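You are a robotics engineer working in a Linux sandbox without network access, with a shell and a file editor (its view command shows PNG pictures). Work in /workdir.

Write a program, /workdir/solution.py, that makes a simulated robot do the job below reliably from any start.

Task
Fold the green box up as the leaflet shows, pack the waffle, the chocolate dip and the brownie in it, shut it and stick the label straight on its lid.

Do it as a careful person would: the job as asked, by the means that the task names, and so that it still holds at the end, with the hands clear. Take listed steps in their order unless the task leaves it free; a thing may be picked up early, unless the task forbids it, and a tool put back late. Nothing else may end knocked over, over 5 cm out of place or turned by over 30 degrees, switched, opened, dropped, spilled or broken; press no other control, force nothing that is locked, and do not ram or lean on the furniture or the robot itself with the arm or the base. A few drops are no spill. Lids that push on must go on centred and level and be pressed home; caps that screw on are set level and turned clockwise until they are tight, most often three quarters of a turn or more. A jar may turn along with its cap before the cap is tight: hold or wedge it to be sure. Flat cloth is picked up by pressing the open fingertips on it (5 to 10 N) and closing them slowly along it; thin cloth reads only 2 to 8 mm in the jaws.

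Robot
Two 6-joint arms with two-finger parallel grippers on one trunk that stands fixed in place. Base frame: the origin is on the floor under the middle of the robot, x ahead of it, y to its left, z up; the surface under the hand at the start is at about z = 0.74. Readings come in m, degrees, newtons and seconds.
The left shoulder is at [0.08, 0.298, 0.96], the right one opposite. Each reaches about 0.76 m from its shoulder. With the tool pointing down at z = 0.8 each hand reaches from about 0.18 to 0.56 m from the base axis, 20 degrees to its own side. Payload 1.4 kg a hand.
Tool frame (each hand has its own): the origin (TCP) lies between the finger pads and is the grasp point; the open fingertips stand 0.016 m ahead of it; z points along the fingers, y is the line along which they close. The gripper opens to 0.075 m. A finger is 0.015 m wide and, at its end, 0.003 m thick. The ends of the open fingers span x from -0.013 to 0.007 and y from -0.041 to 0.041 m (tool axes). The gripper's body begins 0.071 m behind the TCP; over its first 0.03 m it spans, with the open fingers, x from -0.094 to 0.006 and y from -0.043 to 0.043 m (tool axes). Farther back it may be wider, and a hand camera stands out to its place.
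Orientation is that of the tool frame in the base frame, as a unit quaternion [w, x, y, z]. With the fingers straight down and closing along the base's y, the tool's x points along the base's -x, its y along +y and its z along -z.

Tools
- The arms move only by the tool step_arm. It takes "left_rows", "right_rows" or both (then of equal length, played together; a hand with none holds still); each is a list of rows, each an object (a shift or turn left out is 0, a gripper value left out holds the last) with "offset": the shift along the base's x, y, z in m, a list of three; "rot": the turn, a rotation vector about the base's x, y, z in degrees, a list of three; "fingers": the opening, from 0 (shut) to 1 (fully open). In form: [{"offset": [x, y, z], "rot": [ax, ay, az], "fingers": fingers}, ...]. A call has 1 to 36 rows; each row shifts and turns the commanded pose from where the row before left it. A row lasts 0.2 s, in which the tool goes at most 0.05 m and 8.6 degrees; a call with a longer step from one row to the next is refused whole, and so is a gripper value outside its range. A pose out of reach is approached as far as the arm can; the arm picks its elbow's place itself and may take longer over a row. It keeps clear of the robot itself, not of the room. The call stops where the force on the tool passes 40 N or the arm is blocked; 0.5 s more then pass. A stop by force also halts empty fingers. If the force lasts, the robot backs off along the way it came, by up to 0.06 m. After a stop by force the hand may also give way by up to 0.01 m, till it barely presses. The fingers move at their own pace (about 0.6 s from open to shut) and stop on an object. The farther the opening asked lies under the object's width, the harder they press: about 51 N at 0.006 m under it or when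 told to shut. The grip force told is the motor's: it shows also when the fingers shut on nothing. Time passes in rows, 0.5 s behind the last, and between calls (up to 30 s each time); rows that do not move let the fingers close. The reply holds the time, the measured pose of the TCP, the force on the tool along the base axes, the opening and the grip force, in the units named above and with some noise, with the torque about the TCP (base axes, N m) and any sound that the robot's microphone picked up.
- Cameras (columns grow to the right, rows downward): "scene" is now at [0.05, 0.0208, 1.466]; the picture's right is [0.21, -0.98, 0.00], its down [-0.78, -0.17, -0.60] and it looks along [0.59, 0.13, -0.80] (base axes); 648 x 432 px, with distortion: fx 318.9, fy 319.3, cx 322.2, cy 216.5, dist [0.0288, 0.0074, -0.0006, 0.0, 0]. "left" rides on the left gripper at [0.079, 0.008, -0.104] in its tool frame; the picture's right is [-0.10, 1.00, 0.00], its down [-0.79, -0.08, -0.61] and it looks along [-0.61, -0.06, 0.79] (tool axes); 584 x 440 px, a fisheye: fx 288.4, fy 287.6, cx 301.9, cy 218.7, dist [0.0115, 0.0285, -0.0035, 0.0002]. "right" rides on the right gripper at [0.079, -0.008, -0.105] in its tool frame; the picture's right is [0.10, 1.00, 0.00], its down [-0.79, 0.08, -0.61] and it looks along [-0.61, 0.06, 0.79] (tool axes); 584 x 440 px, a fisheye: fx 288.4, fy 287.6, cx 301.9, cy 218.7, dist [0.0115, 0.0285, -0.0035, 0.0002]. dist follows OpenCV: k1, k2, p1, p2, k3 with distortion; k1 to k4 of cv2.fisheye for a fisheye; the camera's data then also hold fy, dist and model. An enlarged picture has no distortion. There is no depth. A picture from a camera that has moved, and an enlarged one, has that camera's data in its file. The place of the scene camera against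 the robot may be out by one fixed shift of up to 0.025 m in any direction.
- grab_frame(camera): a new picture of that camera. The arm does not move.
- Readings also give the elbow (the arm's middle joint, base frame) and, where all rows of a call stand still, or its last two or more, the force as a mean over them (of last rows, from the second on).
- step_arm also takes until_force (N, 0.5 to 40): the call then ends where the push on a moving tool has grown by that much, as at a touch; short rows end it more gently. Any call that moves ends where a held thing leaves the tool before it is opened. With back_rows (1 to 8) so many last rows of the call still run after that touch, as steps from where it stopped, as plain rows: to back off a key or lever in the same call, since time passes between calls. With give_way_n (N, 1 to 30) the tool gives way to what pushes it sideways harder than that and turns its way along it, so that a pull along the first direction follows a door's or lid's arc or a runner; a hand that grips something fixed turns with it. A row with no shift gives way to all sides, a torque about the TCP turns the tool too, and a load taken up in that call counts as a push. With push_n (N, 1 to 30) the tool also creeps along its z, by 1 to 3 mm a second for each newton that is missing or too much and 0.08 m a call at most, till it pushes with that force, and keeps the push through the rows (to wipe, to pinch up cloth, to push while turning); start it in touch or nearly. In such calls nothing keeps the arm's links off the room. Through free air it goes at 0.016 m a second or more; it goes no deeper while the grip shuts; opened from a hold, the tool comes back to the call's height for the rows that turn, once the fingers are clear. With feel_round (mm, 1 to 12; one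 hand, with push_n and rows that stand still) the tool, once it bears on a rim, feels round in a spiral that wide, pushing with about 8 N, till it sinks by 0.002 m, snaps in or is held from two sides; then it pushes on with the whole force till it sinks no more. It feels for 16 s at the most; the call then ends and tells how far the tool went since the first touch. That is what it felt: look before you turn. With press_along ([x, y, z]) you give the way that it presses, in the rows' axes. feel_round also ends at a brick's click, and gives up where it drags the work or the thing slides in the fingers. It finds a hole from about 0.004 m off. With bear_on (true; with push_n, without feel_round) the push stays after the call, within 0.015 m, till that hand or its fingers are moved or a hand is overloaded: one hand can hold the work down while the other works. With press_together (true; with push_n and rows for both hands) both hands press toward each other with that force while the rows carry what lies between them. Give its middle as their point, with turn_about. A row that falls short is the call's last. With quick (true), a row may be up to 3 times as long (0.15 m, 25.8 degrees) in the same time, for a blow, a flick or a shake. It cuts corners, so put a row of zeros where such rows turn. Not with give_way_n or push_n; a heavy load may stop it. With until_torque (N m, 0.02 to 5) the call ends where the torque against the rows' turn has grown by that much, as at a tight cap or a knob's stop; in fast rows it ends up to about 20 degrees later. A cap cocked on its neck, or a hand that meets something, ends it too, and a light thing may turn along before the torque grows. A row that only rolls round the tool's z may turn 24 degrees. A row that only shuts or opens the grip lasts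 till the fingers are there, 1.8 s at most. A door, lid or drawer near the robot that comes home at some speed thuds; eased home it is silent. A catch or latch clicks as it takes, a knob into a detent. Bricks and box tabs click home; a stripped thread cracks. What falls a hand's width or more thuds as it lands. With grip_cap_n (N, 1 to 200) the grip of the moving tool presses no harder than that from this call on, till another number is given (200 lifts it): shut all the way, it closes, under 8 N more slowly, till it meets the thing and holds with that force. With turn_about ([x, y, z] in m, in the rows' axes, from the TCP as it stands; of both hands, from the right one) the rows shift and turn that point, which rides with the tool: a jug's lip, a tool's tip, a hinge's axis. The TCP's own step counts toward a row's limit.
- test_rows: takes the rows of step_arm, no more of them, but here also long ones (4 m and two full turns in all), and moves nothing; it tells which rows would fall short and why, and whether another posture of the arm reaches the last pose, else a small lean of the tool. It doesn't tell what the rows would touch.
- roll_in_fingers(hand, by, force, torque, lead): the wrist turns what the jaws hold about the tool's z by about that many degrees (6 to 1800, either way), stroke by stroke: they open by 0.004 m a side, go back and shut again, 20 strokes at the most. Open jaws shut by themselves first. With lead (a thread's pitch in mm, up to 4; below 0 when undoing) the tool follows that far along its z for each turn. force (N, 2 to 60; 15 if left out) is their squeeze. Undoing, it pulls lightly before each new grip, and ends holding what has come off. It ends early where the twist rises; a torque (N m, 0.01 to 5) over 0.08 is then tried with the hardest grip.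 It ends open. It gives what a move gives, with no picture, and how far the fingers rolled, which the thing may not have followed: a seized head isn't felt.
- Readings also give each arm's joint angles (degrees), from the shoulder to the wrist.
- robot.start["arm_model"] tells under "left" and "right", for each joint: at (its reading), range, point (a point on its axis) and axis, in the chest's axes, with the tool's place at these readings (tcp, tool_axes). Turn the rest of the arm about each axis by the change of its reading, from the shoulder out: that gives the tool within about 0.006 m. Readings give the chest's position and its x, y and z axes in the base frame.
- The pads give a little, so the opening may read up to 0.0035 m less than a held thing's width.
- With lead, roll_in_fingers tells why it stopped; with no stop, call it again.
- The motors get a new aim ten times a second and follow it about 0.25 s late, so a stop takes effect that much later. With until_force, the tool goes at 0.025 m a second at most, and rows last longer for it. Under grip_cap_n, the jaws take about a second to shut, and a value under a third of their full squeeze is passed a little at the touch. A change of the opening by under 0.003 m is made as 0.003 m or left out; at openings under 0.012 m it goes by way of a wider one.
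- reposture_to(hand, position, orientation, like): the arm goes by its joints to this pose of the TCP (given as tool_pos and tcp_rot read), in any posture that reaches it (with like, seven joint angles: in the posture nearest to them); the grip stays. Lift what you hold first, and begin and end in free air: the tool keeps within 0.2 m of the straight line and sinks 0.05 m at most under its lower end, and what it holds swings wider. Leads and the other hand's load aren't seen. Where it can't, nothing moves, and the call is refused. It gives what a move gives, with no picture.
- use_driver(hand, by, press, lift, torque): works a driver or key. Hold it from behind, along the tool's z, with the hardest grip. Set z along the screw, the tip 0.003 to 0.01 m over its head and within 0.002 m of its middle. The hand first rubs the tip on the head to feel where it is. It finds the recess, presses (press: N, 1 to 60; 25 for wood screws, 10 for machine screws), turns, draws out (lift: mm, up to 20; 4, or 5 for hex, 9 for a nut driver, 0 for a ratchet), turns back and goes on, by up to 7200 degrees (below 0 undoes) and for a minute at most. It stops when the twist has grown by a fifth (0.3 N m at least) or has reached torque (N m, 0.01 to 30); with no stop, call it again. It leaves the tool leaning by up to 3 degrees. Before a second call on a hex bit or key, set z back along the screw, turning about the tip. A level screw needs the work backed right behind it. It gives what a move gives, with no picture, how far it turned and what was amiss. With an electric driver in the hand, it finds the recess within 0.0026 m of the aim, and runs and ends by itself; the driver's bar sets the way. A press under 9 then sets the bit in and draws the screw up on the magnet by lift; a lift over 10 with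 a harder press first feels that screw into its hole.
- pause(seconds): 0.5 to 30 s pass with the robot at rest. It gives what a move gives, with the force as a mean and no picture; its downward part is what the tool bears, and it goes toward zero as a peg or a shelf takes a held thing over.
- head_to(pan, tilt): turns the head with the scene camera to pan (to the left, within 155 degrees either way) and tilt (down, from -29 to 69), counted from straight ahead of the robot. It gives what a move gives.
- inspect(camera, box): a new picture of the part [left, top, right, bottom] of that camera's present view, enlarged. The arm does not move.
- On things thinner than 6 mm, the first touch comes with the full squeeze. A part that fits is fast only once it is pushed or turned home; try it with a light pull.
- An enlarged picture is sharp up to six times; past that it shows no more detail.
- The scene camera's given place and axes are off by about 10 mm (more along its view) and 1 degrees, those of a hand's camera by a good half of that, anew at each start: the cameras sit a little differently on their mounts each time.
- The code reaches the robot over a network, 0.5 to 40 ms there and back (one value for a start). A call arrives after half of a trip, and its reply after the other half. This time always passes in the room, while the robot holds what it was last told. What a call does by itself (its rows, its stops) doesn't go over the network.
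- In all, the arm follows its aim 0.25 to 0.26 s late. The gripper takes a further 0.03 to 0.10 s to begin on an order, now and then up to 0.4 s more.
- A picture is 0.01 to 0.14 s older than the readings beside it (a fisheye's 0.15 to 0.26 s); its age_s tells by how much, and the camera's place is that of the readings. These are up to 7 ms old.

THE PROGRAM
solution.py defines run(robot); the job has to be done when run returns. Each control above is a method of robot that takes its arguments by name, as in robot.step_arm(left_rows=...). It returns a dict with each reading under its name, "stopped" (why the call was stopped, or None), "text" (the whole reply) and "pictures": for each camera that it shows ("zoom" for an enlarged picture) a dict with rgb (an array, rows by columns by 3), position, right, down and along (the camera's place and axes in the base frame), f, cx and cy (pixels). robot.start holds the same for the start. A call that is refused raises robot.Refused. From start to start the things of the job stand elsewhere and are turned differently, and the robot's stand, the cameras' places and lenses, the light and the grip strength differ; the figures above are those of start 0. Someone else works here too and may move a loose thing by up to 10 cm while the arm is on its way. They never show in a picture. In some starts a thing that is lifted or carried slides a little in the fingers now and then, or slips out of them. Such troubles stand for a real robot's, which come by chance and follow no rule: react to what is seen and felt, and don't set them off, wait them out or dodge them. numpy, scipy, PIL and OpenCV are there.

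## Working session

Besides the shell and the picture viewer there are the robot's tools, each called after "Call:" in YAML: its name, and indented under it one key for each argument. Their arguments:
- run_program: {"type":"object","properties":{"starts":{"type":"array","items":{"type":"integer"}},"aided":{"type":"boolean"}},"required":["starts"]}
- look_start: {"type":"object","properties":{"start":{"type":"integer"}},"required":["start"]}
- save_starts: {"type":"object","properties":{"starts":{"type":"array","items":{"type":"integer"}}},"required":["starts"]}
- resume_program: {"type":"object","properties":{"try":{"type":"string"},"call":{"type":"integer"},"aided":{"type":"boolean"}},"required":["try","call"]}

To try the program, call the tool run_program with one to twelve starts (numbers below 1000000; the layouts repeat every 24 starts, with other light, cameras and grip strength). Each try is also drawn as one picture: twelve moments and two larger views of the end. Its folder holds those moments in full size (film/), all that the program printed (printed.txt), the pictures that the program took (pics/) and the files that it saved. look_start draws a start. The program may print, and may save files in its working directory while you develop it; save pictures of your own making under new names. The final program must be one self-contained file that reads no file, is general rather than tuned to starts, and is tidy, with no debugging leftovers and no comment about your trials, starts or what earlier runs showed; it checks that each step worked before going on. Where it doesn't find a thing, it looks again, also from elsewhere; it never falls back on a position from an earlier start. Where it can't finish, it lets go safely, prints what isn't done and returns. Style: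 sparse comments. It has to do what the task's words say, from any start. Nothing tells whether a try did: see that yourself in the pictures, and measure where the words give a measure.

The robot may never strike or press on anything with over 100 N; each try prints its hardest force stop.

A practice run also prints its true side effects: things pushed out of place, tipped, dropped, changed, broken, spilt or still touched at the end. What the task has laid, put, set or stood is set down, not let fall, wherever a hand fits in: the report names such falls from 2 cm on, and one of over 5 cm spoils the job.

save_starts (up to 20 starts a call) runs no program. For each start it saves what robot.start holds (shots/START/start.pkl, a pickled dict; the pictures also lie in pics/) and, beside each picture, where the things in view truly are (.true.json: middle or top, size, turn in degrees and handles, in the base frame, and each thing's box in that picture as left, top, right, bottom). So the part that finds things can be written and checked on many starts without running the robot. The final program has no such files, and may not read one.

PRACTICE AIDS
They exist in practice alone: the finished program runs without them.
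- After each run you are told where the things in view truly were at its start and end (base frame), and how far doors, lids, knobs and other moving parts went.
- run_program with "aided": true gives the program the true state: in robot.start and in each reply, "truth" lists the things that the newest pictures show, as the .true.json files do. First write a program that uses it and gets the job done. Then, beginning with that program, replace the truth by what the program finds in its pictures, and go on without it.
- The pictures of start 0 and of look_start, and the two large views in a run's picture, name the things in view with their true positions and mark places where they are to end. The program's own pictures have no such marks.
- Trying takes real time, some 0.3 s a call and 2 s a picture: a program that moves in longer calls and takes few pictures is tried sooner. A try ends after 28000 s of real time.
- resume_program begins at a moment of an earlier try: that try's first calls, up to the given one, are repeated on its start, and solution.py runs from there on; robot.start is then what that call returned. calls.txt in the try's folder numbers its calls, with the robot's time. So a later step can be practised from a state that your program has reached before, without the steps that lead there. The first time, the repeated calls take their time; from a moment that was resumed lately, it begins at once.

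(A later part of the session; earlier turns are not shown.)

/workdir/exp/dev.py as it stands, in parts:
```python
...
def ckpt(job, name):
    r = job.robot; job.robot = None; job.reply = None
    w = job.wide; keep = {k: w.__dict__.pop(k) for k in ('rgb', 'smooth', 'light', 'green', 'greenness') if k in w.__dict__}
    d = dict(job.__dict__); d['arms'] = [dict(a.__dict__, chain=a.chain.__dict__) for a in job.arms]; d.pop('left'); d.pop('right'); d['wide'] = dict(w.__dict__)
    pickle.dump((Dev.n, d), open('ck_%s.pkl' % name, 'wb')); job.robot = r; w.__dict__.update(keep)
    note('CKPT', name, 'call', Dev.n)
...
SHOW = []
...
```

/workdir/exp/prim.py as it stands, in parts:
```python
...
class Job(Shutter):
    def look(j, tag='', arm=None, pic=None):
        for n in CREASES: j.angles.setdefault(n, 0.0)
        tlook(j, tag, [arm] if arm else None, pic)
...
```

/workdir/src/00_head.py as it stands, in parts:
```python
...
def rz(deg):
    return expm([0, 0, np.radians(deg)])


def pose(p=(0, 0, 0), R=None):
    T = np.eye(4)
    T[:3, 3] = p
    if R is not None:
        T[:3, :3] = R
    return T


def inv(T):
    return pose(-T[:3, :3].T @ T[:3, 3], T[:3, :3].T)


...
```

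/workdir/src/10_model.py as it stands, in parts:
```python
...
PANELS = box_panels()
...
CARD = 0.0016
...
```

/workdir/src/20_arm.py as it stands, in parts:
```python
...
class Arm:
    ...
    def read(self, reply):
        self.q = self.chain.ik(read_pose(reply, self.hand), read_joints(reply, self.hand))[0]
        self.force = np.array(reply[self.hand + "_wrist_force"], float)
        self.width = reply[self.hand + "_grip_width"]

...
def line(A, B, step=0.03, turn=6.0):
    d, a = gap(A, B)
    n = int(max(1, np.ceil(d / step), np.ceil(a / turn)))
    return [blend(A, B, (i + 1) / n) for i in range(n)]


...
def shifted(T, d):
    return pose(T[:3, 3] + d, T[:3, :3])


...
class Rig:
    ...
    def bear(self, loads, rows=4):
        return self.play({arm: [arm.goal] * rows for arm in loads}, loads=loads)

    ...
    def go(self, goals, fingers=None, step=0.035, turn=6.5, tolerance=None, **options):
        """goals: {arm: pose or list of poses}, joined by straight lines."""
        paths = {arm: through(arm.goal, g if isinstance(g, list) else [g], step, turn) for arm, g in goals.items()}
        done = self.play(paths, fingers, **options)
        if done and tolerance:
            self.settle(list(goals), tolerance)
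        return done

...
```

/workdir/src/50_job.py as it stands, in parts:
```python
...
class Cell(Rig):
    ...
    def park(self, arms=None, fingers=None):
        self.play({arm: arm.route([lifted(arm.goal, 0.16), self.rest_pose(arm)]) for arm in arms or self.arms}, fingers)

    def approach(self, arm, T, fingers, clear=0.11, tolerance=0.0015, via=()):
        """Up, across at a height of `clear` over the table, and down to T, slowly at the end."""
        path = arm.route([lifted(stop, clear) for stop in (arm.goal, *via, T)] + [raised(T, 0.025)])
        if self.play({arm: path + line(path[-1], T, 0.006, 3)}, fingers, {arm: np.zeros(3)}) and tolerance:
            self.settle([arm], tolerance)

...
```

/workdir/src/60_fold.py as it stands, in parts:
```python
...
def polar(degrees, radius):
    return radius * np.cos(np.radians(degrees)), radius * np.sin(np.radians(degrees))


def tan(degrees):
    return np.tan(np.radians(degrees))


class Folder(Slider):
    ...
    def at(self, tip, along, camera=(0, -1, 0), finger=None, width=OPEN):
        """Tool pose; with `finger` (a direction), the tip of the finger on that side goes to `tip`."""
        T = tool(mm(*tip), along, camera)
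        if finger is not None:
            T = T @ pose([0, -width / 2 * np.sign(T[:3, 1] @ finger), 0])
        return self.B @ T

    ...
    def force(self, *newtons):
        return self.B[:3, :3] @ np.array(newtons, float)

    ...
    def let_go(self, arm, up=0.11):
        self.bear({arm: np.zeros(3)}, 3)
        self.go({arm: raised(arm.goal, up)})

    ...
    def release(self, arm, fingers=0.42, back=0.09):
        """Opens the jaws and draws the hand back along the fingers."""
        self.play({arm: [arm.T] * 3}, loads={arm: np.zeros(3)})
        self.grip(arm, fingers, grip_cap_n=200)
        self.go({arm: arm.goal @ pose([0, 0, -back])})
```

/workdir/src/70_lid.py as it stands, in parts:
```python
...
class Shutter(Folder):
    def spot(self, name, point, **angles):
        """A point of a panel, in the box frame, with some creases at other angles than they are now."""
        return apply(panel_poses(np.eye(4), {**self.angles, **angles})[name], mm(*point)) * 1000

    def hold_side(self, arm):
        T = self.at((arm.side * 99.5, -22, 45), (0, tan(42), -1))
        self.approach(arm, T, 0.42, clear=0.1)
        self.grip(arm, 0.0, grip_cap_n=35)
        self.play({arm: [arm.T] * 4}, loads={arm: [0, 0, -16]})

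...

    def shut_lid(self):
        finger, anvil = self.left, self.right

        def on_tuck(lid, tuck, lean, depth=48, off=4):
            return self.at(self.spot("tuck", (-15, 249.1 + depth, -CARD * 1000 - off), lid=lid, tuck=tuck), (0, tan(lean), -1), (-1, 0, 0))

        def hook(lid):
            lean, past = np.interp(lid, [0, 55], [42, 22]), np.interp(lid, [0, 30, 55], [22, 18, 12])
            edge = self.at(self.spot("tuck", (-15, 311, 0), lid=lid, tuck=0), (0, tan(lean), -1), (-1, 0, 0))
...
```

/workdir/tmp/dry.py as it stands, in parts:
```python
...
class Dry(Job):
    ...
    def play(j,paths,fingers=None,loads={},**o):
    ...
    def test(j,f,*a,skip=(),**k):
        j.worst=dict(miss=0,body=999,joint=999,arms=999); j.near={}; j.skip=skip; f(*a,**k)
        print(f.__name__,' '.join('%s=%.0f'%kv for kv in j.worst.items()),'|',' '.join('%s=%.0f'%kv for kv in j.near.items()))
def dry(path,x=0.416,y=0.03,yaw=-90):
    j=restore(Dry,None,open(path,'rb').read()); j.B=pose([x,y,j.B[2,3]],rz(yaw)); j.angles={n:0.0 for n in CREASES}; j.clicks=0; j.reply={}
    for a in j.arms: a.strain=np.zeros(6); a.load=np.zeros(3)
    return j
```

```bash
cd /workdir && cat src/60_fold.py exp/dev.py exp/prim.py exp/f1.py exp/f3.py build.sh last.sh
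```

```text
# ---------------------------------------------------------------- folding


def polar(degrees, radius):
    return radius * np.cos(np.radians(degrees)), radius * np.sin(np.radians(degrees))


def tan(degrees):
    return np.tan(np.radians(degrees))


class Folder(Slider):
    """Moves that fold the box. Places are in mm in the box frame; s is -1 on the left and 1 on the right."""

    def at(self, tip, along, camera=(0, -1, 0), finger=None, width=OPEN):
        """Tool pose; with `finger` (a direction), the tip of the finger on that side goes to `tip`."""
        T = tool(mm(*tip), along, camera)
        if finger is not None:
            T = T @ pose([0, -width / 2 * np.sign(T[:3, 1] @ finger), 0])
        return self.B @ T

    def on_panel(self, name, angles, tip, along, camera):
        return panel_poses(self.B, angles)[name] @ tool(mm(*tip), along, camera)

    def force(self, *newtons):
        return self.B[:3, :3] @ np.array(newtons, float)

    def turning(self, T, point, axis, torque):
        """The force at the fingertips that puts this torque on a crease."""
        axis = self.force(*axis)
        lever = apply(T, TIP) - apply(self.B, mm(*point))
        lever -= axis * (lever @ axis)
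        return torque * np.cross(axis, lever) / (lever @ lever)

    def hold(self, arm, along, u=30, v=20, newtons=18):
        T = self.at((arm.side * u, v, 0), along)
        self.approach(arm, raised(T, 0.007), 0.0, tolerance=0.002)
        self.go({arm: T}, step=0.003)
        self.bear({arm: [0, 0, -newtons]})

    def let_go(self, arm, up=0.11):
        self.bear({arm: np.zeros(3)}, 3)
        self.go({arm: raised(arm.goal, up)})

    def edge_stroke(self, arm, crease, v, length, angle, last, reach):
        """Catches a side flap's edge with one pad and swings the flap up about its crease."""
        s, holder = arm.side, self.other(arm)
        hold = holder.load.copy()

        def pad(x, z):
            lean = 7 if length < 100 else np.interp(x, [110, 135], [7, 1])
            return arm.eased(self.at((s * (crease + x), v, z), (-s * tan(lean), 0, -1), finger=(s, 0, 0)), self.B[:3, 0])

        def push(points, newtons, step, down=0):
            inward = self.force(-s * newtons, 0, 0)
            self.go({arm: [pad(*p) for p in points]}, step=step,
                    loads={arm: inward - [0, 0, down], holder: hold - 0.4 * inward})

        x, z = polar(angle, length)
        if z < 8:
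            firm = 7 if length < 100 else 5.5
            self.approach(arm, pad(x + 10, 4), 1.0)
            push([(x + 9, -2), (x + 6, -3)], 0, 0.003, 3)
            push([(x + 2, -3), (x - 2, -3)], firm, 0.003, 3)
            push([(x - 2, 8), polar(15, length - 2)], firm, 0.003)
            push([polar(a, length - 4) for a in (22, 29)], firm / 2, 0.005)
        else:
            self.approach(arm, pad(x + 14, max(3, z - 15)), 1.0)
            push([(x - 4, max(3, z - 15))], 2, 0.004)
        push([polar(a, reach) for a in np.linspace(35, last, int(last - 35) // 10 + 1) if a > angle], 0, 0.008)
        return pad

    def crease_back_ear(self, arm):
        s, name = arm.side, "bear" + "LR"[arm.side > 0]
        pad = self.edge_stroke(arm, 100, 84, 56.3, self.angles[name], 175, 42)
        self.bear({arm: [0, 0, -6]})
        self.look("flat", arm)
        self.go({arm: [pad(*polar(a, r)) for a, r in ((160, 44), (130, 46), (100, 50), (80, 60), (80, 90))]},
                step=0.015, loads={arm: np.zeros(3)})

    def lift_front_ear(self, arm):
        pad = self.edge_stroke(arm, 100, -90, 56.3, self.angles["fear" + "LR"[arm.side > 0]], 45, 45)
        self.go({arm: [pad(62, 25), pad(66, 60)]}, step=0.012)

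    def lift_front_wall(self, arm):
        """Takes the raised ear as a handle, bends the front wall up by it and lays the ear flat again."""
        s, name = arm.side, "fear" + "LR"[arm.side > 0]

        def pinch(wall):
            return self.on_panel(name, {"front": wall, name: 55}, (s * 126, -92, -0.8), (-s, tan(11), 0), (0, -1, 0))

        T = pinch(0)
        lower = apply(inv(self.B), apply(T, TIP) - 0.015 * T[:3, 1] * np.sign(T[2, 1])) * 1000

        def under(x, z):
            return shifted(T, self.force(s * (100 + x) - lower[0], 0, z - lower[2]) / 1000)

        self.approach(arm, under(68, 5), 0.4)
        self.go({arm: [under(50, 5), under(40, 8), T]}, step=0.006)
        self.grip(arm, 0.0)
        self.go({arm: [pinch(a) for a in (10, 20, 30, 40, 50, 56, 45, 35, 25)]}, turn=4)
        self.grip(arm, 0.4)
        self.go({arm: arm.goal @ pose([0, 0, -0.045])})

    def flatten_front_ear(self, arm):
        s, name = arm.side, "fear" + "LR"[arm.side > 0]
        wall = self.angles["front"] - 4

        def tip(w):
            p = apply(panel_poses(np.eye(4), {"front": wall, name: w})[name], mm(s * 146, -100, 1)) * 1000
            return self.at(p, (-s * 0.25, 0, -1))

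        self.approach(arm, tip(45), 0.0, tolerance=None)
        self.go({arm: [tip(w) for w in (30, 15, 0, -8, -8, 15, 45)]}, step=0.005)

    def overbend_front_wall(self, arm):
        s = arm.side

        def tip(x, z, lean):
            return self.at((s * 40, -61.6 - x, z), (0, tan(lean), -1), (s, 0, 0))

        def arc(angles, radius, lean, torque):
            path = [tip(*polar(a, radius), lean) for a in angles]
            self.go({arm: path}, step=0.008, loads={arm: self.turning(path[-1], (0, -61.6, 0), (-1, 0, 0), torque)})

        first = self.angles["front"]
        x, z = polar(first, 67.7)
        self.approach(arm, tip(x + 20, max(6, z - 22), 25), 0.0)
        self.go({arm: tip(x - 3, max(6, z - 22), 25)}, step=0.006)
        for angles in ((20, 35), (50, 65), (80, 95), (110, 125)):
            if angles[0] > first - 5:
                arc(angles, 54, 24, 0.3 if angles[0] > 1.6 * first else 0.08)
        arc((135, 145), 56, 15, 0.4)
        for torque in (0.9, 1.15, 1.35, 1.55):
            arc((163,), 56, 15, torque)
            _, y, z = apply(inv(self.B) @ arm.T, TIP) - mm(0, -61.6, 0)
            self.look("flat", arm)
            if np.degrees(np.arctan2(z, y)) < 18.5 or np.linalg.norm(arm.force) > 33:
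                break
        self.go({arm: [tip(*polar(a, 54), 15) for a in (155, 140)]}, step=0.01, loads={arm: np.zeros(3)})
        self.go({arm: [tip(*polar(a, 54), 15) for a in (120, 100, 85)] + [tip(25, 60, 10), tip(25, 100, 10)]}, step=0.015)

    def crease_front_ear(self, arm):
        """Sweeps the upright ear round with a fingertip, low down so that the wall isn't pushed over."""
        s, wall = arm.side, min(self.angles["front"], 86) - 4

        def tip(w, up=0, off=4):
            (c, n), roll = polar(w, 1), np.interp(w, [10, 90], [70, 50])
            front, out = np.interp(w, [0, 40, 100, 150], [0.6, 0.45, 0, -0.3]), np.interp(w, [0, 60, 120, 170], [0, 0.25, 0.3, 0.2])
            ahead, inward = polar(roll, 1)
            z = 11 + up + max(0, 35 * n * np.cos(np.radians(wall)))
            return self.at((s * (100 + 35 * c + off * n), -61.6 + 35 * n - off * c, z), (-s * out, front, -1),
                           (-s * inward, -ahead, -front * ahead - out * inward))

        first = self.angles["fear" + "LR"[s > 0]] - 8
        self.approach(arm, tip(first, off=15), 0.0, tolerance=0.002)
        for last, newtons in ((30, 1), (90, 1.3), (150, 2.2), (180, 2.5)):
            if last > first:
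                c, n = polar(last, newtons)
                self.go({arm: [tip(w) for w in np.linspace(first, last, int(last - first) // 10 + 2)]}, step=0.01,
                        loads={arm: self.force(-s * n, c, 0)})
                first = last
        self.look("flat", arm)
        self.go({arm: [tip(w, up) for w, up in ((160, 0), (140, 15), (115, 35), (95, 55), (80, 85))]}, step=0.015,
                loads={arm: np.zeros(3)})

    def lift_side(self, arm):
        pad = self.edge_stroke(arm, 103.3, 0, 139.2, self.angles["outer" + "LR"[arm.side > 0]], 98, 122)
        self.look("up", arm)
        self.go({arm: [pad(*polar(a, r)) for a, r in ((70, 124), (55, 128), (42, 140), (40, 165), (50, 190))]}, step=0.02)

    def raise_back_wall(self, arm):
        """Pinches the back ear's corner lightly, so that it pivots between the pads, and carries it round."""
        s, name, holder = arm.side, "bear" + "LR"[arm.side > 0], self.other(arm)

        def pinch(wall):
            p = apply(panel_poses(np.eye(4), {"back": wall, name: 90})[name], mm(s * 146, 102, -0.8)) * 1000
            T = self.at(p, (0, tan(np.interp(wall, [0, 90], [12, 48])), -1))
            return arm.eased(T, self.B[:3, 0]) @ pose(mm(-1, 0, 8))

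        self.approach(arm, pinch(0), 0.4)
        self.grip(arm, 0.0, grip_cap_n=22)
        torque = 0.6
        for wall in (15, 30, 45, 60, 75, 90):
            pull = self.turning(pinch(wall), (0, 61.6, 0), (1, 0, 0), torque)
            self.go({arm: [pinch(wall - 7), pinch(wall)]}, step=0.005, loads={arm: pull, holder: [*(-0.7 * pull[:2]), -24]})
            torque = np.clip(torque + 6 * arm.lag @ unit(pull), 0.3, 1.1)
        self.play({arm: [arm.T] * 4}, loads={arm: [0, 0, -18], holder: np.zeros(3)})

    def right_front_wall(self, arm):
        def tip(v):
            return self.at((arm.side * 65, v, 45), (-arm.side * 0.2, tan(25), -1))

        self.approach(arm, tip(-90 - 60 * np.cos(np.radians(self.angles["front"]))), 0.0, tolerance=None)
        self.go({arm: tip(-68)}, step=0.006, loads={arm: self.force(0, 2, 0)})
        self.look("righted", arm)
        self.go({arm: [tip(-85), raised(tip(-85), 0.05)]}, step=0.012, loads={arm: np.zeros(3)})

    def roll_side(self, arm):
        """One fingertip pushes the side up and over; the other then backs the outer wall while the jaws close."""
        s, width, self.clicks = arm.side, 0.05, 0

        def tip(a, z, lean=30):
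            return self.at((s * a, -5, z), (-s * tan(lean), tan(25), -1), finger=(-s, 0, 0), width=width)

        def push(poses, a, z):
            self.go({arm: poses}, step=0.008, turn=3, loads={arm: self.force(s * a, 0, z)})

        def about(centre, radius, angle):
            return np.add(centre, polar(angle, radius))

        first = self.angles["outer" + "LR"[s > 0]]
        a, z = about((103.3, 0), 139.2, first)
        self.approach(arm, tip(a + 16, z - 22), width / OPEN, clear=0.16, tolerance=None)
        push([tip(*about((108, 0), 112, w)) for w in np.linspace(first + 5, 90, 6)], -1.5, 0)
        push([tip(*about((104, 68), 43, w)) for w in (105, 120, 135)], -3, -3)
        push([tip(*about((103, 70), 42, w)) for w in (150, 165, 180)], 0, -4)
        push([tip(60, 55, 20), tip(59, 40, 10), tip(64, 25, 0), tip(69, 14, -12)], 0, -2)
        self.grip(arm, 0.0, grip_cap_n=35)
        self.look("shut", arm)
        self.grip(arm, 0.0, grip_cap_n=10)
        self.go({arm: tip(75, 22, 0)}, step=0.004, turn=3, loads={arm: np.zeros(3)})
        for cap, down in ((10, 14), (16, 24), (22, 30)):
            self.grip(arm, 0.0, grip_cap_n=cap)
            self.bear({arm: [0, 0, -down]})
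            self.look("down %s" % self.clicks, arm)
            if self.clicks >= 2 and down > 20:
                break
        self.play({arm: [arm.T] * 3}, loads={arm: [0, 0, -15]})
        self.grip(arm, 0.0, grip_cap_n=40)

    def release(self, arm, fingers=0.42, back=0.09):
        """Opens the jaws and draws the hand back along the fingers."""
        self.play({arm: [arm.T] * 3}, loads={arm: np.zeros(3)})
        self.grip(arm, fingers, grip_cap_n=200)
        self.go({arm: arm.goal @ pose([0, 0, -back])})
import pickle, base64, os, traceback, time, zlib
np.set_printoptions(linewidth=200, suppress=True, precision=1)
LOG = open('log.txt', 'w')
def note(*a):
    print('[%d]' % Dev.n, *[np.round(x, 2) if isinstance(x, (float, np.floating, np.ndarray)) else x for x in a], file=LOG, flush=True)
class Dev:
    n = 0
    moves = []
    job = None
    truth = {}
    def __init__(self, robot): self.r = robot; self.start = robot.start; self.Refused = robot.Refused
    def __getattr__(self, name):
        def call(**k):
            Dev.n += 1
            r = getattr(self.r, name)(**k)
            if r.get('stopped'): note('STOPPED', r['stopped'])
            extra = [l for l in r['text'].splitlines() if not l.startswith(('t:', 'left_', 'right_', 'chest', 'head pan', 'left joints', 'right joints', 'stops so far', 'stopped in'))]
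            if name == 'step_arm' and extra: note('TEXT', extra)
            if name == 'step_arm' and Dev.job is not None:
                for a in Dev.job.arms:
                    if a.hand + '_rows' in k: Dev.moves.append((a.hand, a.told.copy(), read_pose(r, a.hand), read_joints(r, a.hand), r[a.hand + '_wrist_force'], r[a.hand + '_ft_torque'], a.aim.copy(), a.way.copy()))
            if 'truth' in r: Dev.truth = {t['name'].replace('green box ', ''): t for t in r['truth']}
            return r
        return call
def ckpt(job, name):
    r = job.robot; job.robot = None; job.reply = None
    w = job.wide; keep = {k: w.__dict__.pop(k) for k in ('rgb', 'smooth', 'light', 'green', 'greenness') if k in w.__dict__}
    d = dict(job.__dict__); d['arms'] = [dict(a.__dict__, chain=a.chain.__dict__) for a in job.arms]; d.pop('left'); d.pop('right'); d['wide'] = dict(w.__dict__)
    pickle.dump((Dev.n, d), open('ck_%s.pkl' % name, 'wb')); job.robot = r; w.__dict__.update(keep)
    note('CKPT', name, 'call', Dev.n)
def restore(cls, robot, blob):
    Dev.n, d = pickle.loads(blob)
    job = cls.__new__(cls); job.__dict__.update(d); job.robot = robot; job.clicks = 0
    def mk(c, dd):
        o = c.__new__(c); o.__dict__.update(dd); return o
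    job.arms = [mk(Arm, dict(dict(load=np.zeros(3), strain=np.zeros(6), contact=TIP), **dict(a, chain=mk(Chain, a['chain'])))) for a in d['arms']]; job.left, job.right = job.arms; job.wide = mk(View, d['wide'])
    return job
SHORT = {'front wall': 'F', 'back wall': 'B', 'lid': 'lid', 'tuck flap': 'tuck'}
for s_ in ('left', 'right'):
    for a_, b_ in (('front ear', 'fe'), ('back ear', 'be'), ('outer wall', 'o'), ('wall top', 't'), ('inner wall', 'i'), ('lid wing', 'w')): SHORT[s_ + ' ' + a_] = b_ + s_[0].upper()
SHOW = []
def truth_line():
    t = Dev.truth
    if 'green box' not in t: return ''
    b = t['green box']
    return 'box %s %.0f tilt %s | ' % (b['centre'], b['yaw'], b['tilt']) + ' '.join('%s=%.0f' % (SHORT[k], t[k]['now']) for k in SHORT if k in t and abs(t[k]['now'])>0.5 and (SHORT[k] in SHOW or not SHOW))
def arm_line(job, arms=None):
    return ' '.join('%s tip %s err %s F %s w%.0f' % (a.hand[0], np.round(apply(inv(job.B) @ a.T, TIP) * 1000, 1), np.round(job.B[:3, :3].T @ (apply(a.T, TIP) - apply(a.goal, TIP)) * 1000, 1), np.round(job.B[:3, :3].T @ a.force), a.width * 1000) for a in (job.arms if arms is None else arms))
SNAPS = []
def snap(job, name, pts=None, cam=None, arms=None):
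    if cam: v = job.hand_view(cam)
    else: v = job.zoom(apply(job.B, (np.array([[-200, -130, 0], [200, -130, 0], [-200, 150, 150], [200, 150, 150]]) if pts is None else np.array(pts)) / 1000))
    im = cv2.resize(v.rgb[:, :, ::-1], (648, 436)); im = (255 * (im / 255.) ** 0.7).astype(np.uint8)
    cv2.putText(im, name, (5, 20), 0, 0.7, (0, 255, 255), 2); SNAPS.append(im)
    note(name, truth_line(), arm_line(job, arms))
    return v
def sheet():
    for k in range(0, len(SNAPS), 9):
        ims = SNAPS[k:k + 9]; ims = ims + [np.zeros_like(ims[0])] * (-len(ims) % 3)
        g = np.vstack([np.hstack(ims[i:i + 3]) for i in range(0, len(ims), 3)])
        cv2.imwrite('sheet%d.jpg' % (k // 9), cv2.resize(g, None, fx=0.8, fy=0.8, interpolation=cv2.INTER_AREA))
def run(robot):
    robot = Dev(robot); cls = globals().get('Job', Cell)
    try:
        job = restore(cls, robot, zlib.decompress(base64.b64decode(CK))) if 'CK' in globals() else cls(robot)
        Dev.job = job
        experiment(job)
    except Exception:
        note(traceback.format_exc())
    try: ckpt(job, 'end')
    except Exception: pass
    sheet(); pickle.dump(Dev.moves, open('moves.pkl', 'wb'))
def closeup(job, arm, name, point, half=22):
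    v = View(job.robot.start['pictures'][arm.hand]) if False else None
    if not hasattr(job, 'fish'):
        w = job.hand_view(arm); job.fish = dict(f=w.f, c=w.c, model=w.model, dist=w.dist)
    w = View.__new__(View); w.__dict__.update(job.fish)
    p = w.project(np.array([point]), arm.mount)[0]
    r = job.robot.inspect(camera=arm.hand, box=[int(p[0] - half * 1.5), int(p[1] - half), int(p[0] + half * 1.5), int(p[1] + half)])
    im = cv2.resize(np.asarray(r['pictures']['zoom']['rgb'])[:, :, ::-1], (648, 436)); im = (255 * (im / 255.) ** 0.6).astype(np.uint8)
    cv2.putText(im, name, (5, 20), 0, 0.7, (0, 255, 255), 2); SNAPS.append(im)
NAMES = {'front wall': 'front', 'back wall': 'back', 'lid': 'lid', 'tuck flap': 'tuck'}
for s_, c_ in (('left', 'L'), ('right', 'R')):
    for a_, b_ in (('front ear', 'fear'), ('back ear', 'bear'), ('outer wall', 'outer'), ('wall top', 'top'), ('inner wall', 'inner'), ('lid wing', 'wing')): NAMES[s_ + ' ' + a_] = b_ + c_
def true_B():
    t = Dev.truth; b = t['green box']
    P, Q = [(0, 0)], [b['centre'][:2]]
    for k, p in (('front wall', (0, -61.6)), ('back wall', (0, 61.6)), ('left outer wall', (-103.3, 0)), ('right outer wall', (103.3, 0))):
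        if k in t: P.append(p); Q.append(t[k]['pivot'][:2])
    P, Q = np.array(P) / 1000, np.array(Q)
    f = least_squares(lambda x: np.r_[((P @ rz(x[2])[:2, :2].T + x[:2] - Q) * 1000).ravel(), wrap(x[2] - b['yaw'])], [*b['centre'][:2], b['yaw']]).x
    return pose([f[0], f[1], TABLE + CARD], rz(f[2]))
def tlook(j, tag='', arms=None, pic=None):
    """dev: pose and angles from the truth"""
    if pic is None: j.scene()
    else: snap(j, tag, pic, arms=arms or [])
    if not hasattr(j, 'toff'): j.toff = j.B @ inv(true_B()); note('toff', j.toff[:3, 3] * 1000)
    if 'green box' in Dev.truth: j.B = j.toff @ true_B()
    for k, n in NAMES.items():
        if k in Dev.truth: j.angles[n] = Dev.truth[k]['now']
    if pic is None: note(tag, truth_line(), arm_line(j, arms) if arms else '')
BOX=[[-190,-160,0],[190,-160,0],[-190,130,170],[190,130,170]]
class Job(Shutter):
    def look(j, tag='', arm=None, pic=None):
        for n in CREASES: j.angles.setdefault(n, 0.0)
        tlook(j, tag, [arm] if arm else None, pic)
def slide_to(j, N):
    for k in range(5):
        j.look('slide'); d,a=gap(j.B,N)
        if d<0.005 and a<1.5: return
        j.drag([N])
def retry(j,f,arm,ok,n=3):
    for k in range(n):
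        f(arm); j.look(f.__name__)
        if ok(): return
    raise Trouble(f.__name__)
TALL=[[-190,-160,0],[190,-160,0],[-190,130,260],[190,130,260]]
def experiment(j):
    L,R=j.arms; A=j.angles; j.look()
    slide_to(j,pose([0.415,0.074,j.B[2,3]],rz(-90))); j.park([L]); ckpt(j,'placed')
    j.hold(R,(-0.55,0,-1)); j.look('held')
    retry(j,j.crease_back_ear,L,lambda:A['bearL']>85)
    retry(j,j.lift_front_ear,L,lambda:A['fearL']>9)
    retry(j,j.lift_front_wall,L,lambda:A['front']>15,1)
    retry(j,j.flatten_front_ear,L,lambda:A['fearL']<12,2); ckpt(j,'wall20')
    retry(j,j.overbend_front_wall,L,lambda:A['front']>80,2); ckpt(j,'wall90')
    retry(j,j.crease_front_ear,L,lambda:A['fearL']>86,2); ckpt(j,'earL')
    retry(j,j.lift_side,L,lambda:A['outerL']>25); ckpt(j,'sideL')
    j.let_go(R); j.park([R]); j.hold(L,(0.3,0.65,-1),23,17); j.look('held')
    retry(j,j.crease_back_ear,R,lambda:A['bearR']>85)
    retry(j,j.crease_front_ear,R,lambda:A['fearR']>86,2); ckpt(j,'earR')
    retry(j,j.lift_side,R,lambda:A['outerR']>25); ckpt(j,'sideR')
    j.right_front_wall(R); j.look('r')
    j.raise_back_wall(R); j.go({L:[L.goal@pose([0,0,-0.12])]}); j.look('free',R); ckpt(j,'free')
    if A['back']<80: return
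    j.roll_side(L); ckpt(j,'left')
    j.release(R,0.25,0.07); j.look('rel',L,BOX); ckpt(j,'rel')
    j.roll_side(R); j.release(R); j.release(L); j.park(); j.look('end',None,TALL)
TALL=[[-190,-160,0],[190,-160,0],[-190,130,260],[190,130,260]]
def upright(j,arm):
    if j.angles['front']<85: j.right_front_wall(arm); j.look('r')
def experiment(j):
    L,R=j.arms; A=j.angles; j.look()
    retry(j,j.lift_side,R,lambda:A['outerR']>25); ckpt(j,'sideR')
    upright(j,R)
    j.raise_back_wall(R); j.go({L:[L.goal@pose([0,0,-0.12])]}); j.look('free',R); ckpt(j,'free')
    if A['back']<80: return
    j.roll_side(L); ckpt(j,'left')
    j.release(R,0.25,0.07); j.look('rel',L,BOX); ckpt(j,'rel')
    j.roll_side(R); j.release(R); j.release(L); j.park(); j.look('end',None,TALL)
#!/bin/bash
# ./build.sh exp/x.py [checkpoint.pkl]
cd /workdir; (for f in src/*.py exp/dev.py $1; do cat $f; echo; echo; done
if [ -n "$2" ]; then python3 -c "
import base64,zlib,pickle,sys
b=open('$2','rb').read(); print('CK=%r'%base64.b64encode(zlib.compress(b)).decode()); print('resume at call',pickle.loads(b)[0],file=sys.stderr)"; fi) > solution.py; python3 -m py_compile solution.py && echo built
#!/bin/bash
cd /workdir; d=$(ls -td runs/*/ | head -1); echo $d; cut -c1-${1:-260} $d/log.txt; rm -f tmp/sheet*.jpg; cp $d/sheet*.jpg tmp/ 2>/dev/null
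```

View /workdir/tmp/sheet0.jpg

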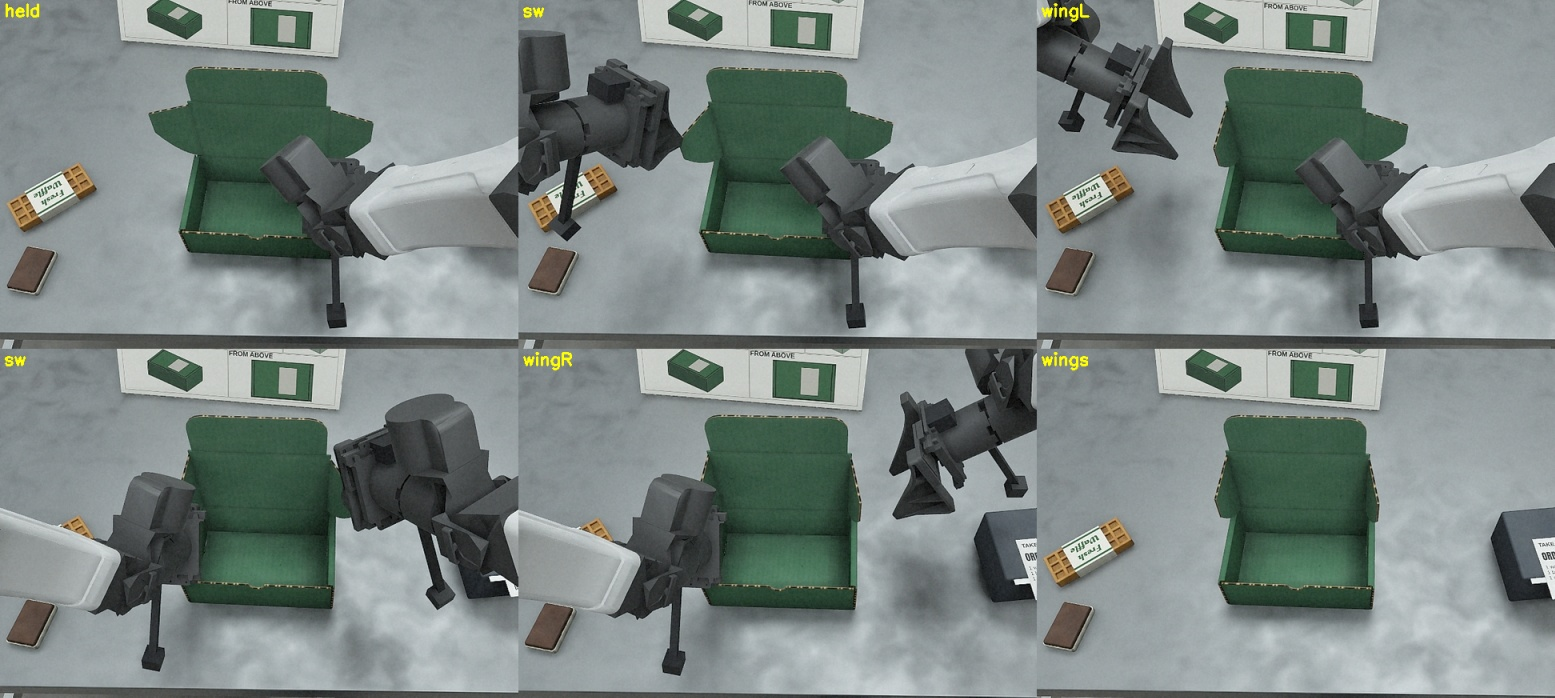

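View /workdir/runs/053_start0/film.png

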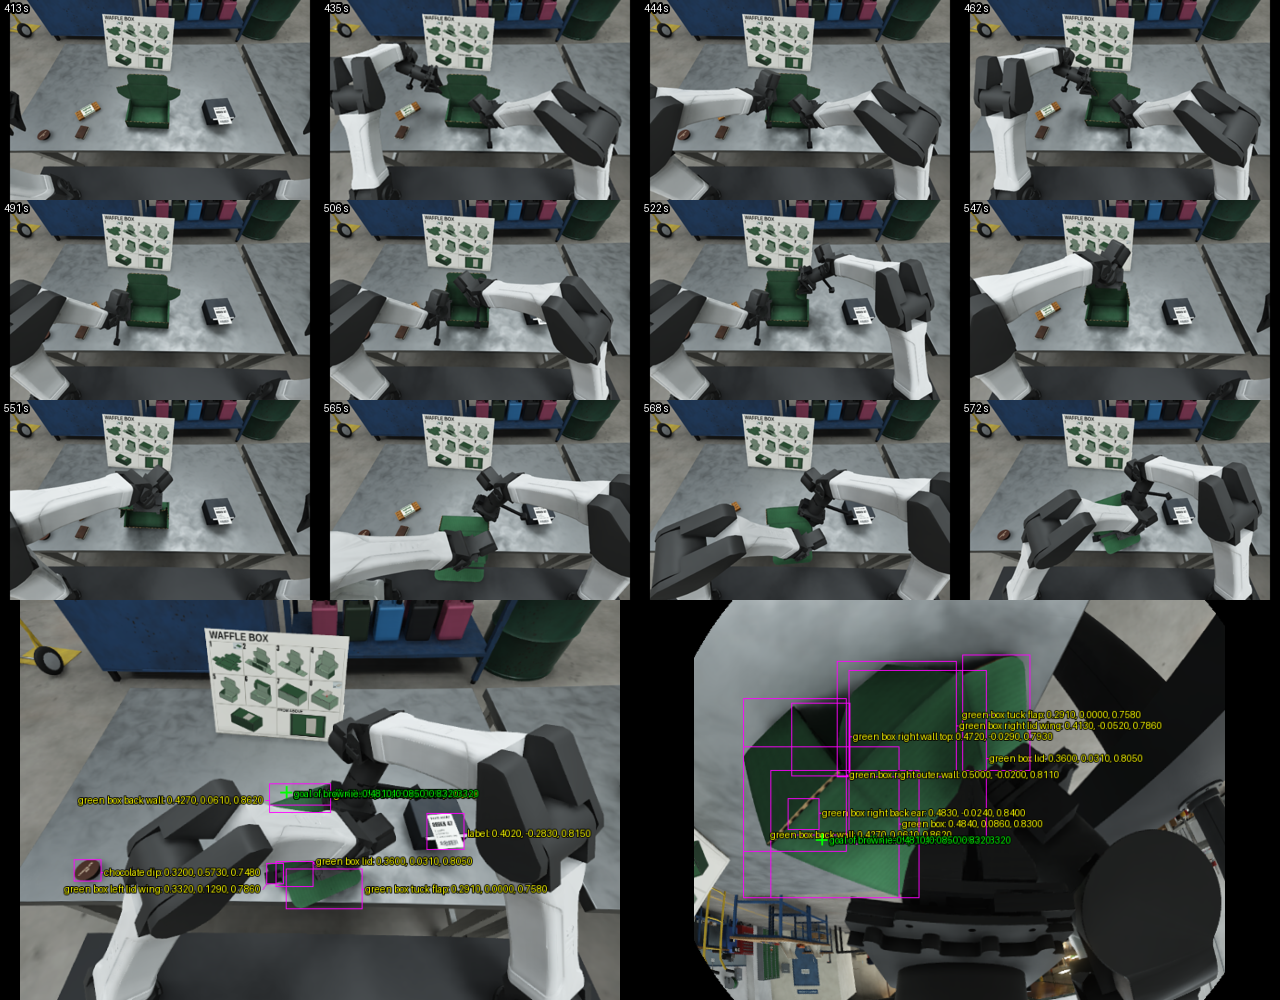

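```bash
cd /workdir
cat tmp/r4.py; sed -n 1,80p tmp/off.py; cat tmp/dry.py
```

```text
exec(open('/workdir/tmp/dry.py').read())
for x,y,yaw in ((0.42,0.07,-90),(0.42,0.0,-90)):
    j=dry('runs/050_start0/ck_end.pkl',x,y,yaw); L,R=j.arms; print(x,y,yaw)
    j.angles.update(front=88,back=88,fearL=90,fearR=90,bearL=90,bearR=90,outerL=90,outerR=90,topL=80,topR=80,innerL=100,innerR=100)
    j.test(j.hold_side,R); j.test(j.swing_wing,L,skip=['wingL']); j.angles['wingL']=55; j.test(j.squeeze_wing,L,skip=['wingL']); j.angles['wingL']=92
    j.test(j.release,R); j.test(j.hold_side,L); j.test(j.swing_wing,R,skip=['wingR']); j.angles['wingR']=55; j.test(j.squeeze_wing,R,skip=['wingR']); j.angles['wingR']=92; j.test(j.release,L); j.park([R])
    j.test(j.shut_lid,skip=['lid','tuck','wingL','wingR'])
# offline helpers: exec(open('tmp/off.py').read())
import glob, pickle, os, sys
os.chdir('/workdir/tmp')
for f in sorted(glob.glob('/workdir/src/*.py')) + ['/workdir/exp/dev.py', '/workdir/exp/prim.py']: exec(open(f).read())
os.chdir('/workdir')
def load(p): return restore(globals().get('Job', Cell), None, open(p, 'rb').read())
def boxpts(x0, x1, y0, y1, z0, z1, d=8):
    g = np.stack(np.meshgrid(*[np.linspace(a, b, max(2, int((b - a) / d) + 1)) for a, b in ((x0, x1), (y0, y1), (z0, z1))]), -1).reshape(-1, 3)
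    return g[np.any((g == g.min(0)) | (g == g.max(0)), 1)]
def hand_parts(h):
    parts = {}
    for s, n in ((-1, 'f-'), (1, 'f+')):
        P = []
        for z in np.arange(16, -72, -3.0):
            b = 16 - z; x0 = -1 - b * 0.9; t = 3 + 0.25 * b
            for x in np.linspace(x0, 7, int((7 - x0) / 4) + 2):
                P += [(x, s * h, z), (x, s * min(h + t, max(43, h + 3.5)), z)]
        parts[n] = np.array(P)
    parts['body'] = np.r_[boxpts(-94, 6, -43, 43, -101, -71), boxpts(-78, -8, -35, 35, -200, -101)]
    parts['cam'] = np.r_[boxpts(66, 94, -22, 22, -120, -92, 6), np.linspace([0, 0, -135], [75, 0, -112], 14)]
    return {k: v / 1000 for k, v in parts.items()}
def seg_dist(P, a, b):
    t = np.clip((P - a) @ (b - a) / max((b - a) @ (b - a), 1e-12), 0, 1); return np.linalg.norm(P - a - t[:, None] * (b - a), axis=1)
def panel_dist(P, T, outline):
    Q = apply(inv(T), P); z = np.abs(Q[:, 2] + CARD / 2)
    e = np.min([seg_dist(Q[:, :2], a[:2], b[:2]) for a, b in zip(outline, np.roll(outline, -1, 0))], 0)
    return np.hypot(z, np.where(inside(outline, Q), 0, e)) - CARD / 2
def clearance(T, h, B, angles, limit=12, skip=()):
    out = []; poses = panel_poses(B, angles)
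    for n, P in hand_parts(h).items():
        P = apply(T, P); d = (P[:, 2].min() - TABLE) * 1000
        if d < limit: out.append('%s/table %.0f' % (n, d))
        for k, (_, _, _, o) in PANELS.items():
            if k in skip or apply(poses[k], o)[:, 2].max() < TABLE + 0.004: continue
            d = panel_dist(P, poses[k], o).min() * 1000
            if d < limit: out.append('%s/%s %.0f' % (n, k, d))
    return ', '.join(out)
def reach(arm, T, q=None):
    q, miss = arm.solve(T, arm.aim if q is None else q)
    m = np.degrees(np.minimum(q - arm.chain.low, arm.chain.high - q))
    return q, ('OK ' if miss < 0.001 else 'MISS%.0f ' % (miss * 1000)) + 'j%d:%.0f' % (m[3:].argmin() + 4, m[3:].min())
def draw(B, angles, hands, size=300, scale=0.75, centre=(0, 20, 90)):
    ims = []
    for ax in (np.array([[1, 0, 0], [0, 0, -1]]), np.array([[0, 1, 0], [0, 0, -1]]), np.array([[1, 0, 0], [0, -1, 0]])):
        im = np.full((size, int(size * 1.4), 3), 255, np.uint8)
        px = lambda P: np.round((apply(inv(B), P) * 1000 - centre) @ ax.T * scale + [size * 0.7, size / 2]).astype(np.int32)
        for k, T in panel_poses(B, angles).items(): cv2.polylines(im, [px(apply(T, PANELS[k][3]))], True, (0, 140, 0))
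        for c, (T, h) in zip(((200, 0, 0), (0, 0, 200)), hands):
            for n, P in hand_parts(h).items(): cv2.polylines(im, [cv2.convexHull(px(apply(T, P)))], True, c)
        ims.append(im)
    return np.hstack(ims)
HP=np.array([(0,0,0),(3,38,12),(3,-38,12),(-45,0,-86),(-85,35,-86),(-85,-35,-86),(0,35,-86),(0,-35,-86),(79,0,-104),(-44,0,-140),(40,0,-120)])/1000
GRP=np.array([0,1,1,2,3,3,4,4,5,6,7,8,9,10])
def spheres(arm,q):
    T,P,A=arm.chain.frames(q); return np.r_[apply(T,HP),P[[3,4]],[(P[3]*3+P[2])/4]]
def body_gap(arm,q):
    S=spheres(arm,q)*1000; r=np.array([-58,-54,1,-31,-33,-39,-35,-53,-25,-19,-5])[GRP]
    f=lambda dx,dz: np.where((dx>0)|(dz>0),np.hypot(np.maximum(dx,0),np.maximum(dz,0)),np.maximum(dx,dz))
    return (np.minimum(f(S[:,0]-224,S[:,2]-911),f(np.hypot(S[:,0]-65,np.abs(S[:,1])-300)-118,S[:,2]-1064))-r).min()
def arms_gap(L,ql,R,qr):
    r=np.array([17,5,15,16,8,14,31,10,34,46,51])[GRP]
    return (np.linalg.norm(spheres(L,ql)[:,None]-spheres(R,qr)[None],axis=-1)*1000-r[:,None]-r[None]).min()
def reach(arm, T, q=None):
    q, miss = arm.solve(T, arm.aim if q is None else q)
    m = np.degrees(np.minimum(q - arm.chain.low, arm.chain.high - q)); b = body_gap(arm, q)
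    return q, ('OK ' if miss < 0.001 else 'MISS%.0f ' % (miss * 1000)) + 'j%d:%.0f' % (m[1:].argmin() + 2, m[1:].min()) + (' BODY%.0f' % b if b < 40 else '')
def overhang(T,h,P,normal):
    "how far the finger (z<65) sticks out along `normal` (box frame) beyond its tip"
    Q=apply(inv(P)@T,np.r_[hand_parts(h)['f-'],hand_parts(h)['f+']])*1000; d=Q@normal
    return d[(Q[:,2]>45)&(Q[:,2]<63)].max()-d[Q[:,2]<Q[:,2].min()+6].max()
# dry run of primitives: reach + arm gaps + clearance to panels
exec(open('/workdir/tmp/off.py').read())
_HP={}
def parts(h):
    k=round(h)
    if k not in _HP: _HP[k]={n:P[::3] if n!='cam' else P for n,P in hand_parts(k).items()}
    return _HP[k]
class Dry(Job):
    skip=(); worst=dict(miss=0,body=999,joint=999,arms=999); near={}
    def look(j,*a,**k): pass
    def settle(j,*a,**k): pass
    def play(j,paths,fingers=None,loads={},**o):
        n=max(len(p) for p in paths.values()); poses=panel_poses(j.B,j.angles)
        up=[k for k in PANELS if k not in j.skip and apply(poses[k],PANELS[k][3])[:,2].max()>TABLE+0.006]
        for k in range(n):
            for arm,p in paths.items():
                T=p[min(k,len(p)-1)]; arm.q,m=arm.solve(T,arm.aim); arm.aim=arm.q; arm.goal=T
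                f=fingers.get(arm) if isinstance(fingers,dict) else fingers
                if f is not None: arm.fingers=f[k] if np.ndim(f) else f
                w=j.worst; w['miss']=max(w['miss'],m*1000); w['body']=min(w['body'],body_gap(arm,arm.q))
                w['joint']=min(w['joint'],np.degrees(np.minimum(arm.q-arm.chain.low,arm.chain.high-arm.q)[1:].min()))
                if k%2==0 or k==n-1:
                    for name,P in parts(arm.fingers*37.5).items():
                        P=apply(T,P); D={kk:panel_dist(P,poses[kk],PANELS[kk][3]).min()*1000 for kk in up}
                        if name in('body','cam'): D['table']=(P[:,2].min()-TABLE)*1000
                        for kk,d in D.items():
                            key='%s.%s/%s'%(arm.hand[0],name.rstrip('+-'),kk)
                            if d<j.near.get(key,14): j.near[key]=d
            j.worst['arms']=min(j.worst['arms'],arms_gap(j.left,j.left.q,j.right,j.right.q))
        return True
    def grip(j,arm,f,**o): arm.fingers=f
    def test(j,f,*a,skip=(),**k):
        j.worst=dict(miss=0,body=999,joint=999,arms=999); j.near={}; j.skip=skip; f(*a,**k)
        print(f.__name__,' '.join('%s=%.0f'%kv for kv in j.worst.items()),'|',' '.join('%s=%.0f'%kv for kv in j.near.items()))
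def dry(path,x=0.416,y=0.03,yaw=-90):
    j=restore(Dry,None,open(path,'rb').read()); j.B=pose([x,y,j.B[2,3]],rz(yaw)); j.angles={n:0.0 for n in CREASES}; j.clicks=0; j.reply={}
    for a in j.arms: a.strain=np.zeros(6); a.load=np.zeros(3)
    return j
```

```bash
cd /workdir && python3 - <<'E'
s=open('src/70_lid.py').read()
s=s[:s.index('    def shut_lid(self):')]
s+='''    def turn_box(self, arm, goal):
        """Slides the box to `goal` by the wall that this hand holds."""
        held = inv(self.B) @ arm.T
        self.play({arm: [arm.T] * 2}, loads={arm: [0, 0, -3]})
        self.go({arm: [B @ held for B in line(self.B, goal, 0.012, 5)]}, tolerance=0.003)
        self.B = arm.T @ inv(held)

    def on_lid(self, lid, radius, lean, off=3):
        return self.at(self.spot("lid", (0, 129.7 + radius, -CARD * 1000 - off), lid=lid), (-0.2, -tan(lean), -1), (1, 0, 0))

    def on_tuck(self, lid, tuck, lean, depth=45, off=3):
        return self.at(self.spot("tuck", (0, 249.1 + depth, -CARD * 1000 - off), lid=lid, tuck=tuck), (-0.2, tan(lean), -1), (1, 0, 0))

    def lower_lid(self):
        """One hand pushes the lid over from behind while the other backs the front wall."""
        finger, presser = self.left, self.right

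        def backing(v):
            return self.at((0, v, 48), (-0.2, tan(60), -1), (1, 0, 0))

        def behind(lid, off=3):
            return self.on_lid(lid, 65, np.interp(lid, [0, 90], [45, 25]), off)

        first = self.angles["lid"]
        self.approach(finger, backing(-75), 0.0, tolerance=None)
        self.approach(presser, behind(first, 20), 0.0, clear=0.28, tolerance=None)
        self.go({finger: backing(-65), presser: behind(first)}, step=0.005)
        torque = 0.45
        for lid in (12, 24, 36, 48, 60, 72, 82, 91):
            if lid > first:
                c, n = polar(lid, torque / 0.065)
                drag = np.interp(lid, [0, 60, 90], [0.4, 0.3, 0])
                push = self.force(0, -c + drag * n, -n - drag * c)
                blocking = lid <= 60
                self.go({presser: behind(lid), finger: backing(-65 if blocking else -160)}, step=0.005 if blocking else 0.03,
                        loads={presser: push, finger: -0.8 * blocking * push * [1, 1, 0]})
                torque = np.clip(torque + 7 * presser.lag @ self.force(0, -c, -n) / np.hypot(c, n), 0.3, 1.2)
                self.look("lid %d %.2f" % (lid, torque), presser)

    def tuck_in(self):
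        """Bends the tuck flap down over the front wall, lets the lid rise till the flap clears it and steers it in."""
        finger, presser = self.left, self.right
        first = self.angles["lid"]
        self.approach(presser, self.on_lid(first, 18, 25, 10), 0.0, clear=0.2)
        self.go({presser: self.on_lid(first, 18, 25)}, step=0.003)
        self.bear({presser: [0, 0, -16]})
        self.approach(finger, self.on_tuck(first, self.angles["tuck"], 25, off=12), 0.0, clear=0.2, tolerance=None)
        steps = [(a, 0, 25, 4, 0) for a in np.arange(first + 10, 90, 10)] + [
            (90, 0, 25, 6, 0), (89, 25, 25, 8, 0), (87, 50, 30, 9, 0), (83, 70, 35, 10, 0), (74, 88, 40, 10, 2), (64, 98, 45, 10, 3),
            (55, 104, 45, 10, 3), (55, 116, 45, 11, 1), (63, 112, 45, 10, -3), (70, 106, 45, 9, -4)]
        for lid, tuck, lean, newtons, up in steps:
            c, n = polar(lid + tuck - 90, 1)
            push = self.force(0, newtons * n + up * c, -newtons * c + up * n)
            self.go({presser: self.on_lid(lid, 18, 25), finger: self.on_tuck(lid, tuck, lean)}, step=0.005,
                    loads={finger: push, presser: [*(-0.7 * push[:2]), -16]})
            self.look("tuck %d %d" % (lid, tuck), finger, PROFILE if lid < 75 and tuck > 0 else None)
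        self.go({finger: shifted(finger.goal, self.force(0, -0.04, 0.02))}, step=0.012, loads={finger: np.zeros(3), presser: [0, 0, -20]})
        self.look("entered", finger, PROFILE)

    def press_lid(self, arm):
        def tip(lid, off=3):
            return self.at(self.spot("lid", (0, 230, -CARD * 1000 - off), lid=lid), (-0.2, tan(20), -1), (1, 0, 0))

        first = self.angles["lid"]
        self.approach(arm, tip(first, 12), 0.0, clear=0.18, tolerance=None)
        self.go({arm: [tip(a) for a in np.linspace(first, 91, 4)]}, step=0.004, loads={arm: [0, 0, -12]})
        self.look("pressed", arm)
        self.bear({arm: [0, 0, -22]})
        self.look("pressed", arm, PROFILE)
        self.let_go(arm, 0.08)
'''
open('src/70_lid.py','w').write(s)
s=open('exp/prim.py').read()
s+="PROFILE=[[110,-130,0],[110,110,0],[-110,-130,170],[-110,110,170]]\n"
open('exp/prim.py','w').write(s)
E
cat > exp/h2.py <<'E'
TALL=[[-190,-160,0],[190,-160,0],[-190,130,260],[190,130,260]]
SHOW+='lid tuck wL wR'.split()
def experiment(j):
    L,R=j.arms; A=j.angles; j.look()
    j.hold_side(L); j.turn_box(L,pose([0.44,0.02,j.B[2,3]],rz(180))); j.release(L); j.look('turned',L,TALL); ckpt(j,'turned')
    j.lower_lid(); j.look('down',R,PROFILE); j.let_go(R,0.1); j.look('free',R,PROFILE); ckpt(j,'bent')
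    j.tuck_in(); ckpt(j,'in'); j.press_lid(L); j.let_go(R); j.park(); j.look('end',None,PROFILE)
E
cat > tmp/r5.py <<'E'
exec(open('/workdir/tmp/dry.py').read())
j=dry('runs/053_start0/ck_wings.pkl',0.43,0.07,-90); L,R=j.arms
j.angles.update(front=88,back=88,fearL=90,fearR=90,bearL=90,bearR=90,outerL=90,outerR=90,topL=80,topR=80,innerL=100,innerR=100,wingL=80,wingR=80)
Dry.send=lambda j,*a,**k: True
j.test(j.hold_side,L); j.test(j.turn_box,L,pose([0.44,0.02,j.B[2,3]],rz(180)),skip=list(PANELS)); print(j.B.round(3)); j.test(j.release,L)
j.test(j.lower_lid,skip=['lid','tuck','wingL','wingR']); j.angles['lid']=55
j.test(j.tuck_in,skip=['lid','tuck','wingL','wingR']); j.angles['lid']=70;j.test(j.press_lid,L,skip=['lid','tuck','wingL','wingR'])
E
python3 tmp/r5.py; ./build.sh "exp/prim.py exp/h2.py" runs/053_start0/ck_wings.pkl
```

```text
hold_side miss=0 body=65 joint=11 arms=546 | l.f/topL=-1 l.f/innerL=0 l.f/fearL=-1 l.f/outerL=-1 l.f/front=9
turn_box miss=0 body=90 joint=34 arms=523 | 
[[-1.  -0.   0.   0.4]
 [ 0.  -1.   0.   0. ]
 [ 0.   0.   1.   0.7]
 [ 0.   0.   0.   1. ]]
release miss=0 body=278 joint=31 arms=522 | l.f/front=9 l.f/fearL=-1 l.f/outerL=-1 l.f/topL=-1 l.f/innerL=-0
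lower_lid miss=0 body=114 joint=3 arms=41 | l.f/front=-0
tuck_in miss=0 body=161 joint=24 arms=32 | l.f/front=4
press_lid miss=0 body=159 joint=33 arms=0 | 
builtresume at call 340
```

```bash
cd /workdir && sed -i 's/lid=lid), (-0.2, tan(20), -1), (1, 0, 0))/lid=lid), (-0.2, tan(35), -1), (1, 0, 0))/' src/70_lid.py && python3 tmp/r5.py | tail -3; ./build.sh "exp/prim.py exp/h2.py" runs/053_start0/ck_wings.pkl
```

```text
lower_lid miss=0 body=114 joint=3 arms=41 | l.f/front=-0
tuck_in miss=0 body=161 joint=24 arms=32 | l.f/front=4
press_lid miss=0 body=162 joint=43 arms=9 | 
built
resume at call 340
```

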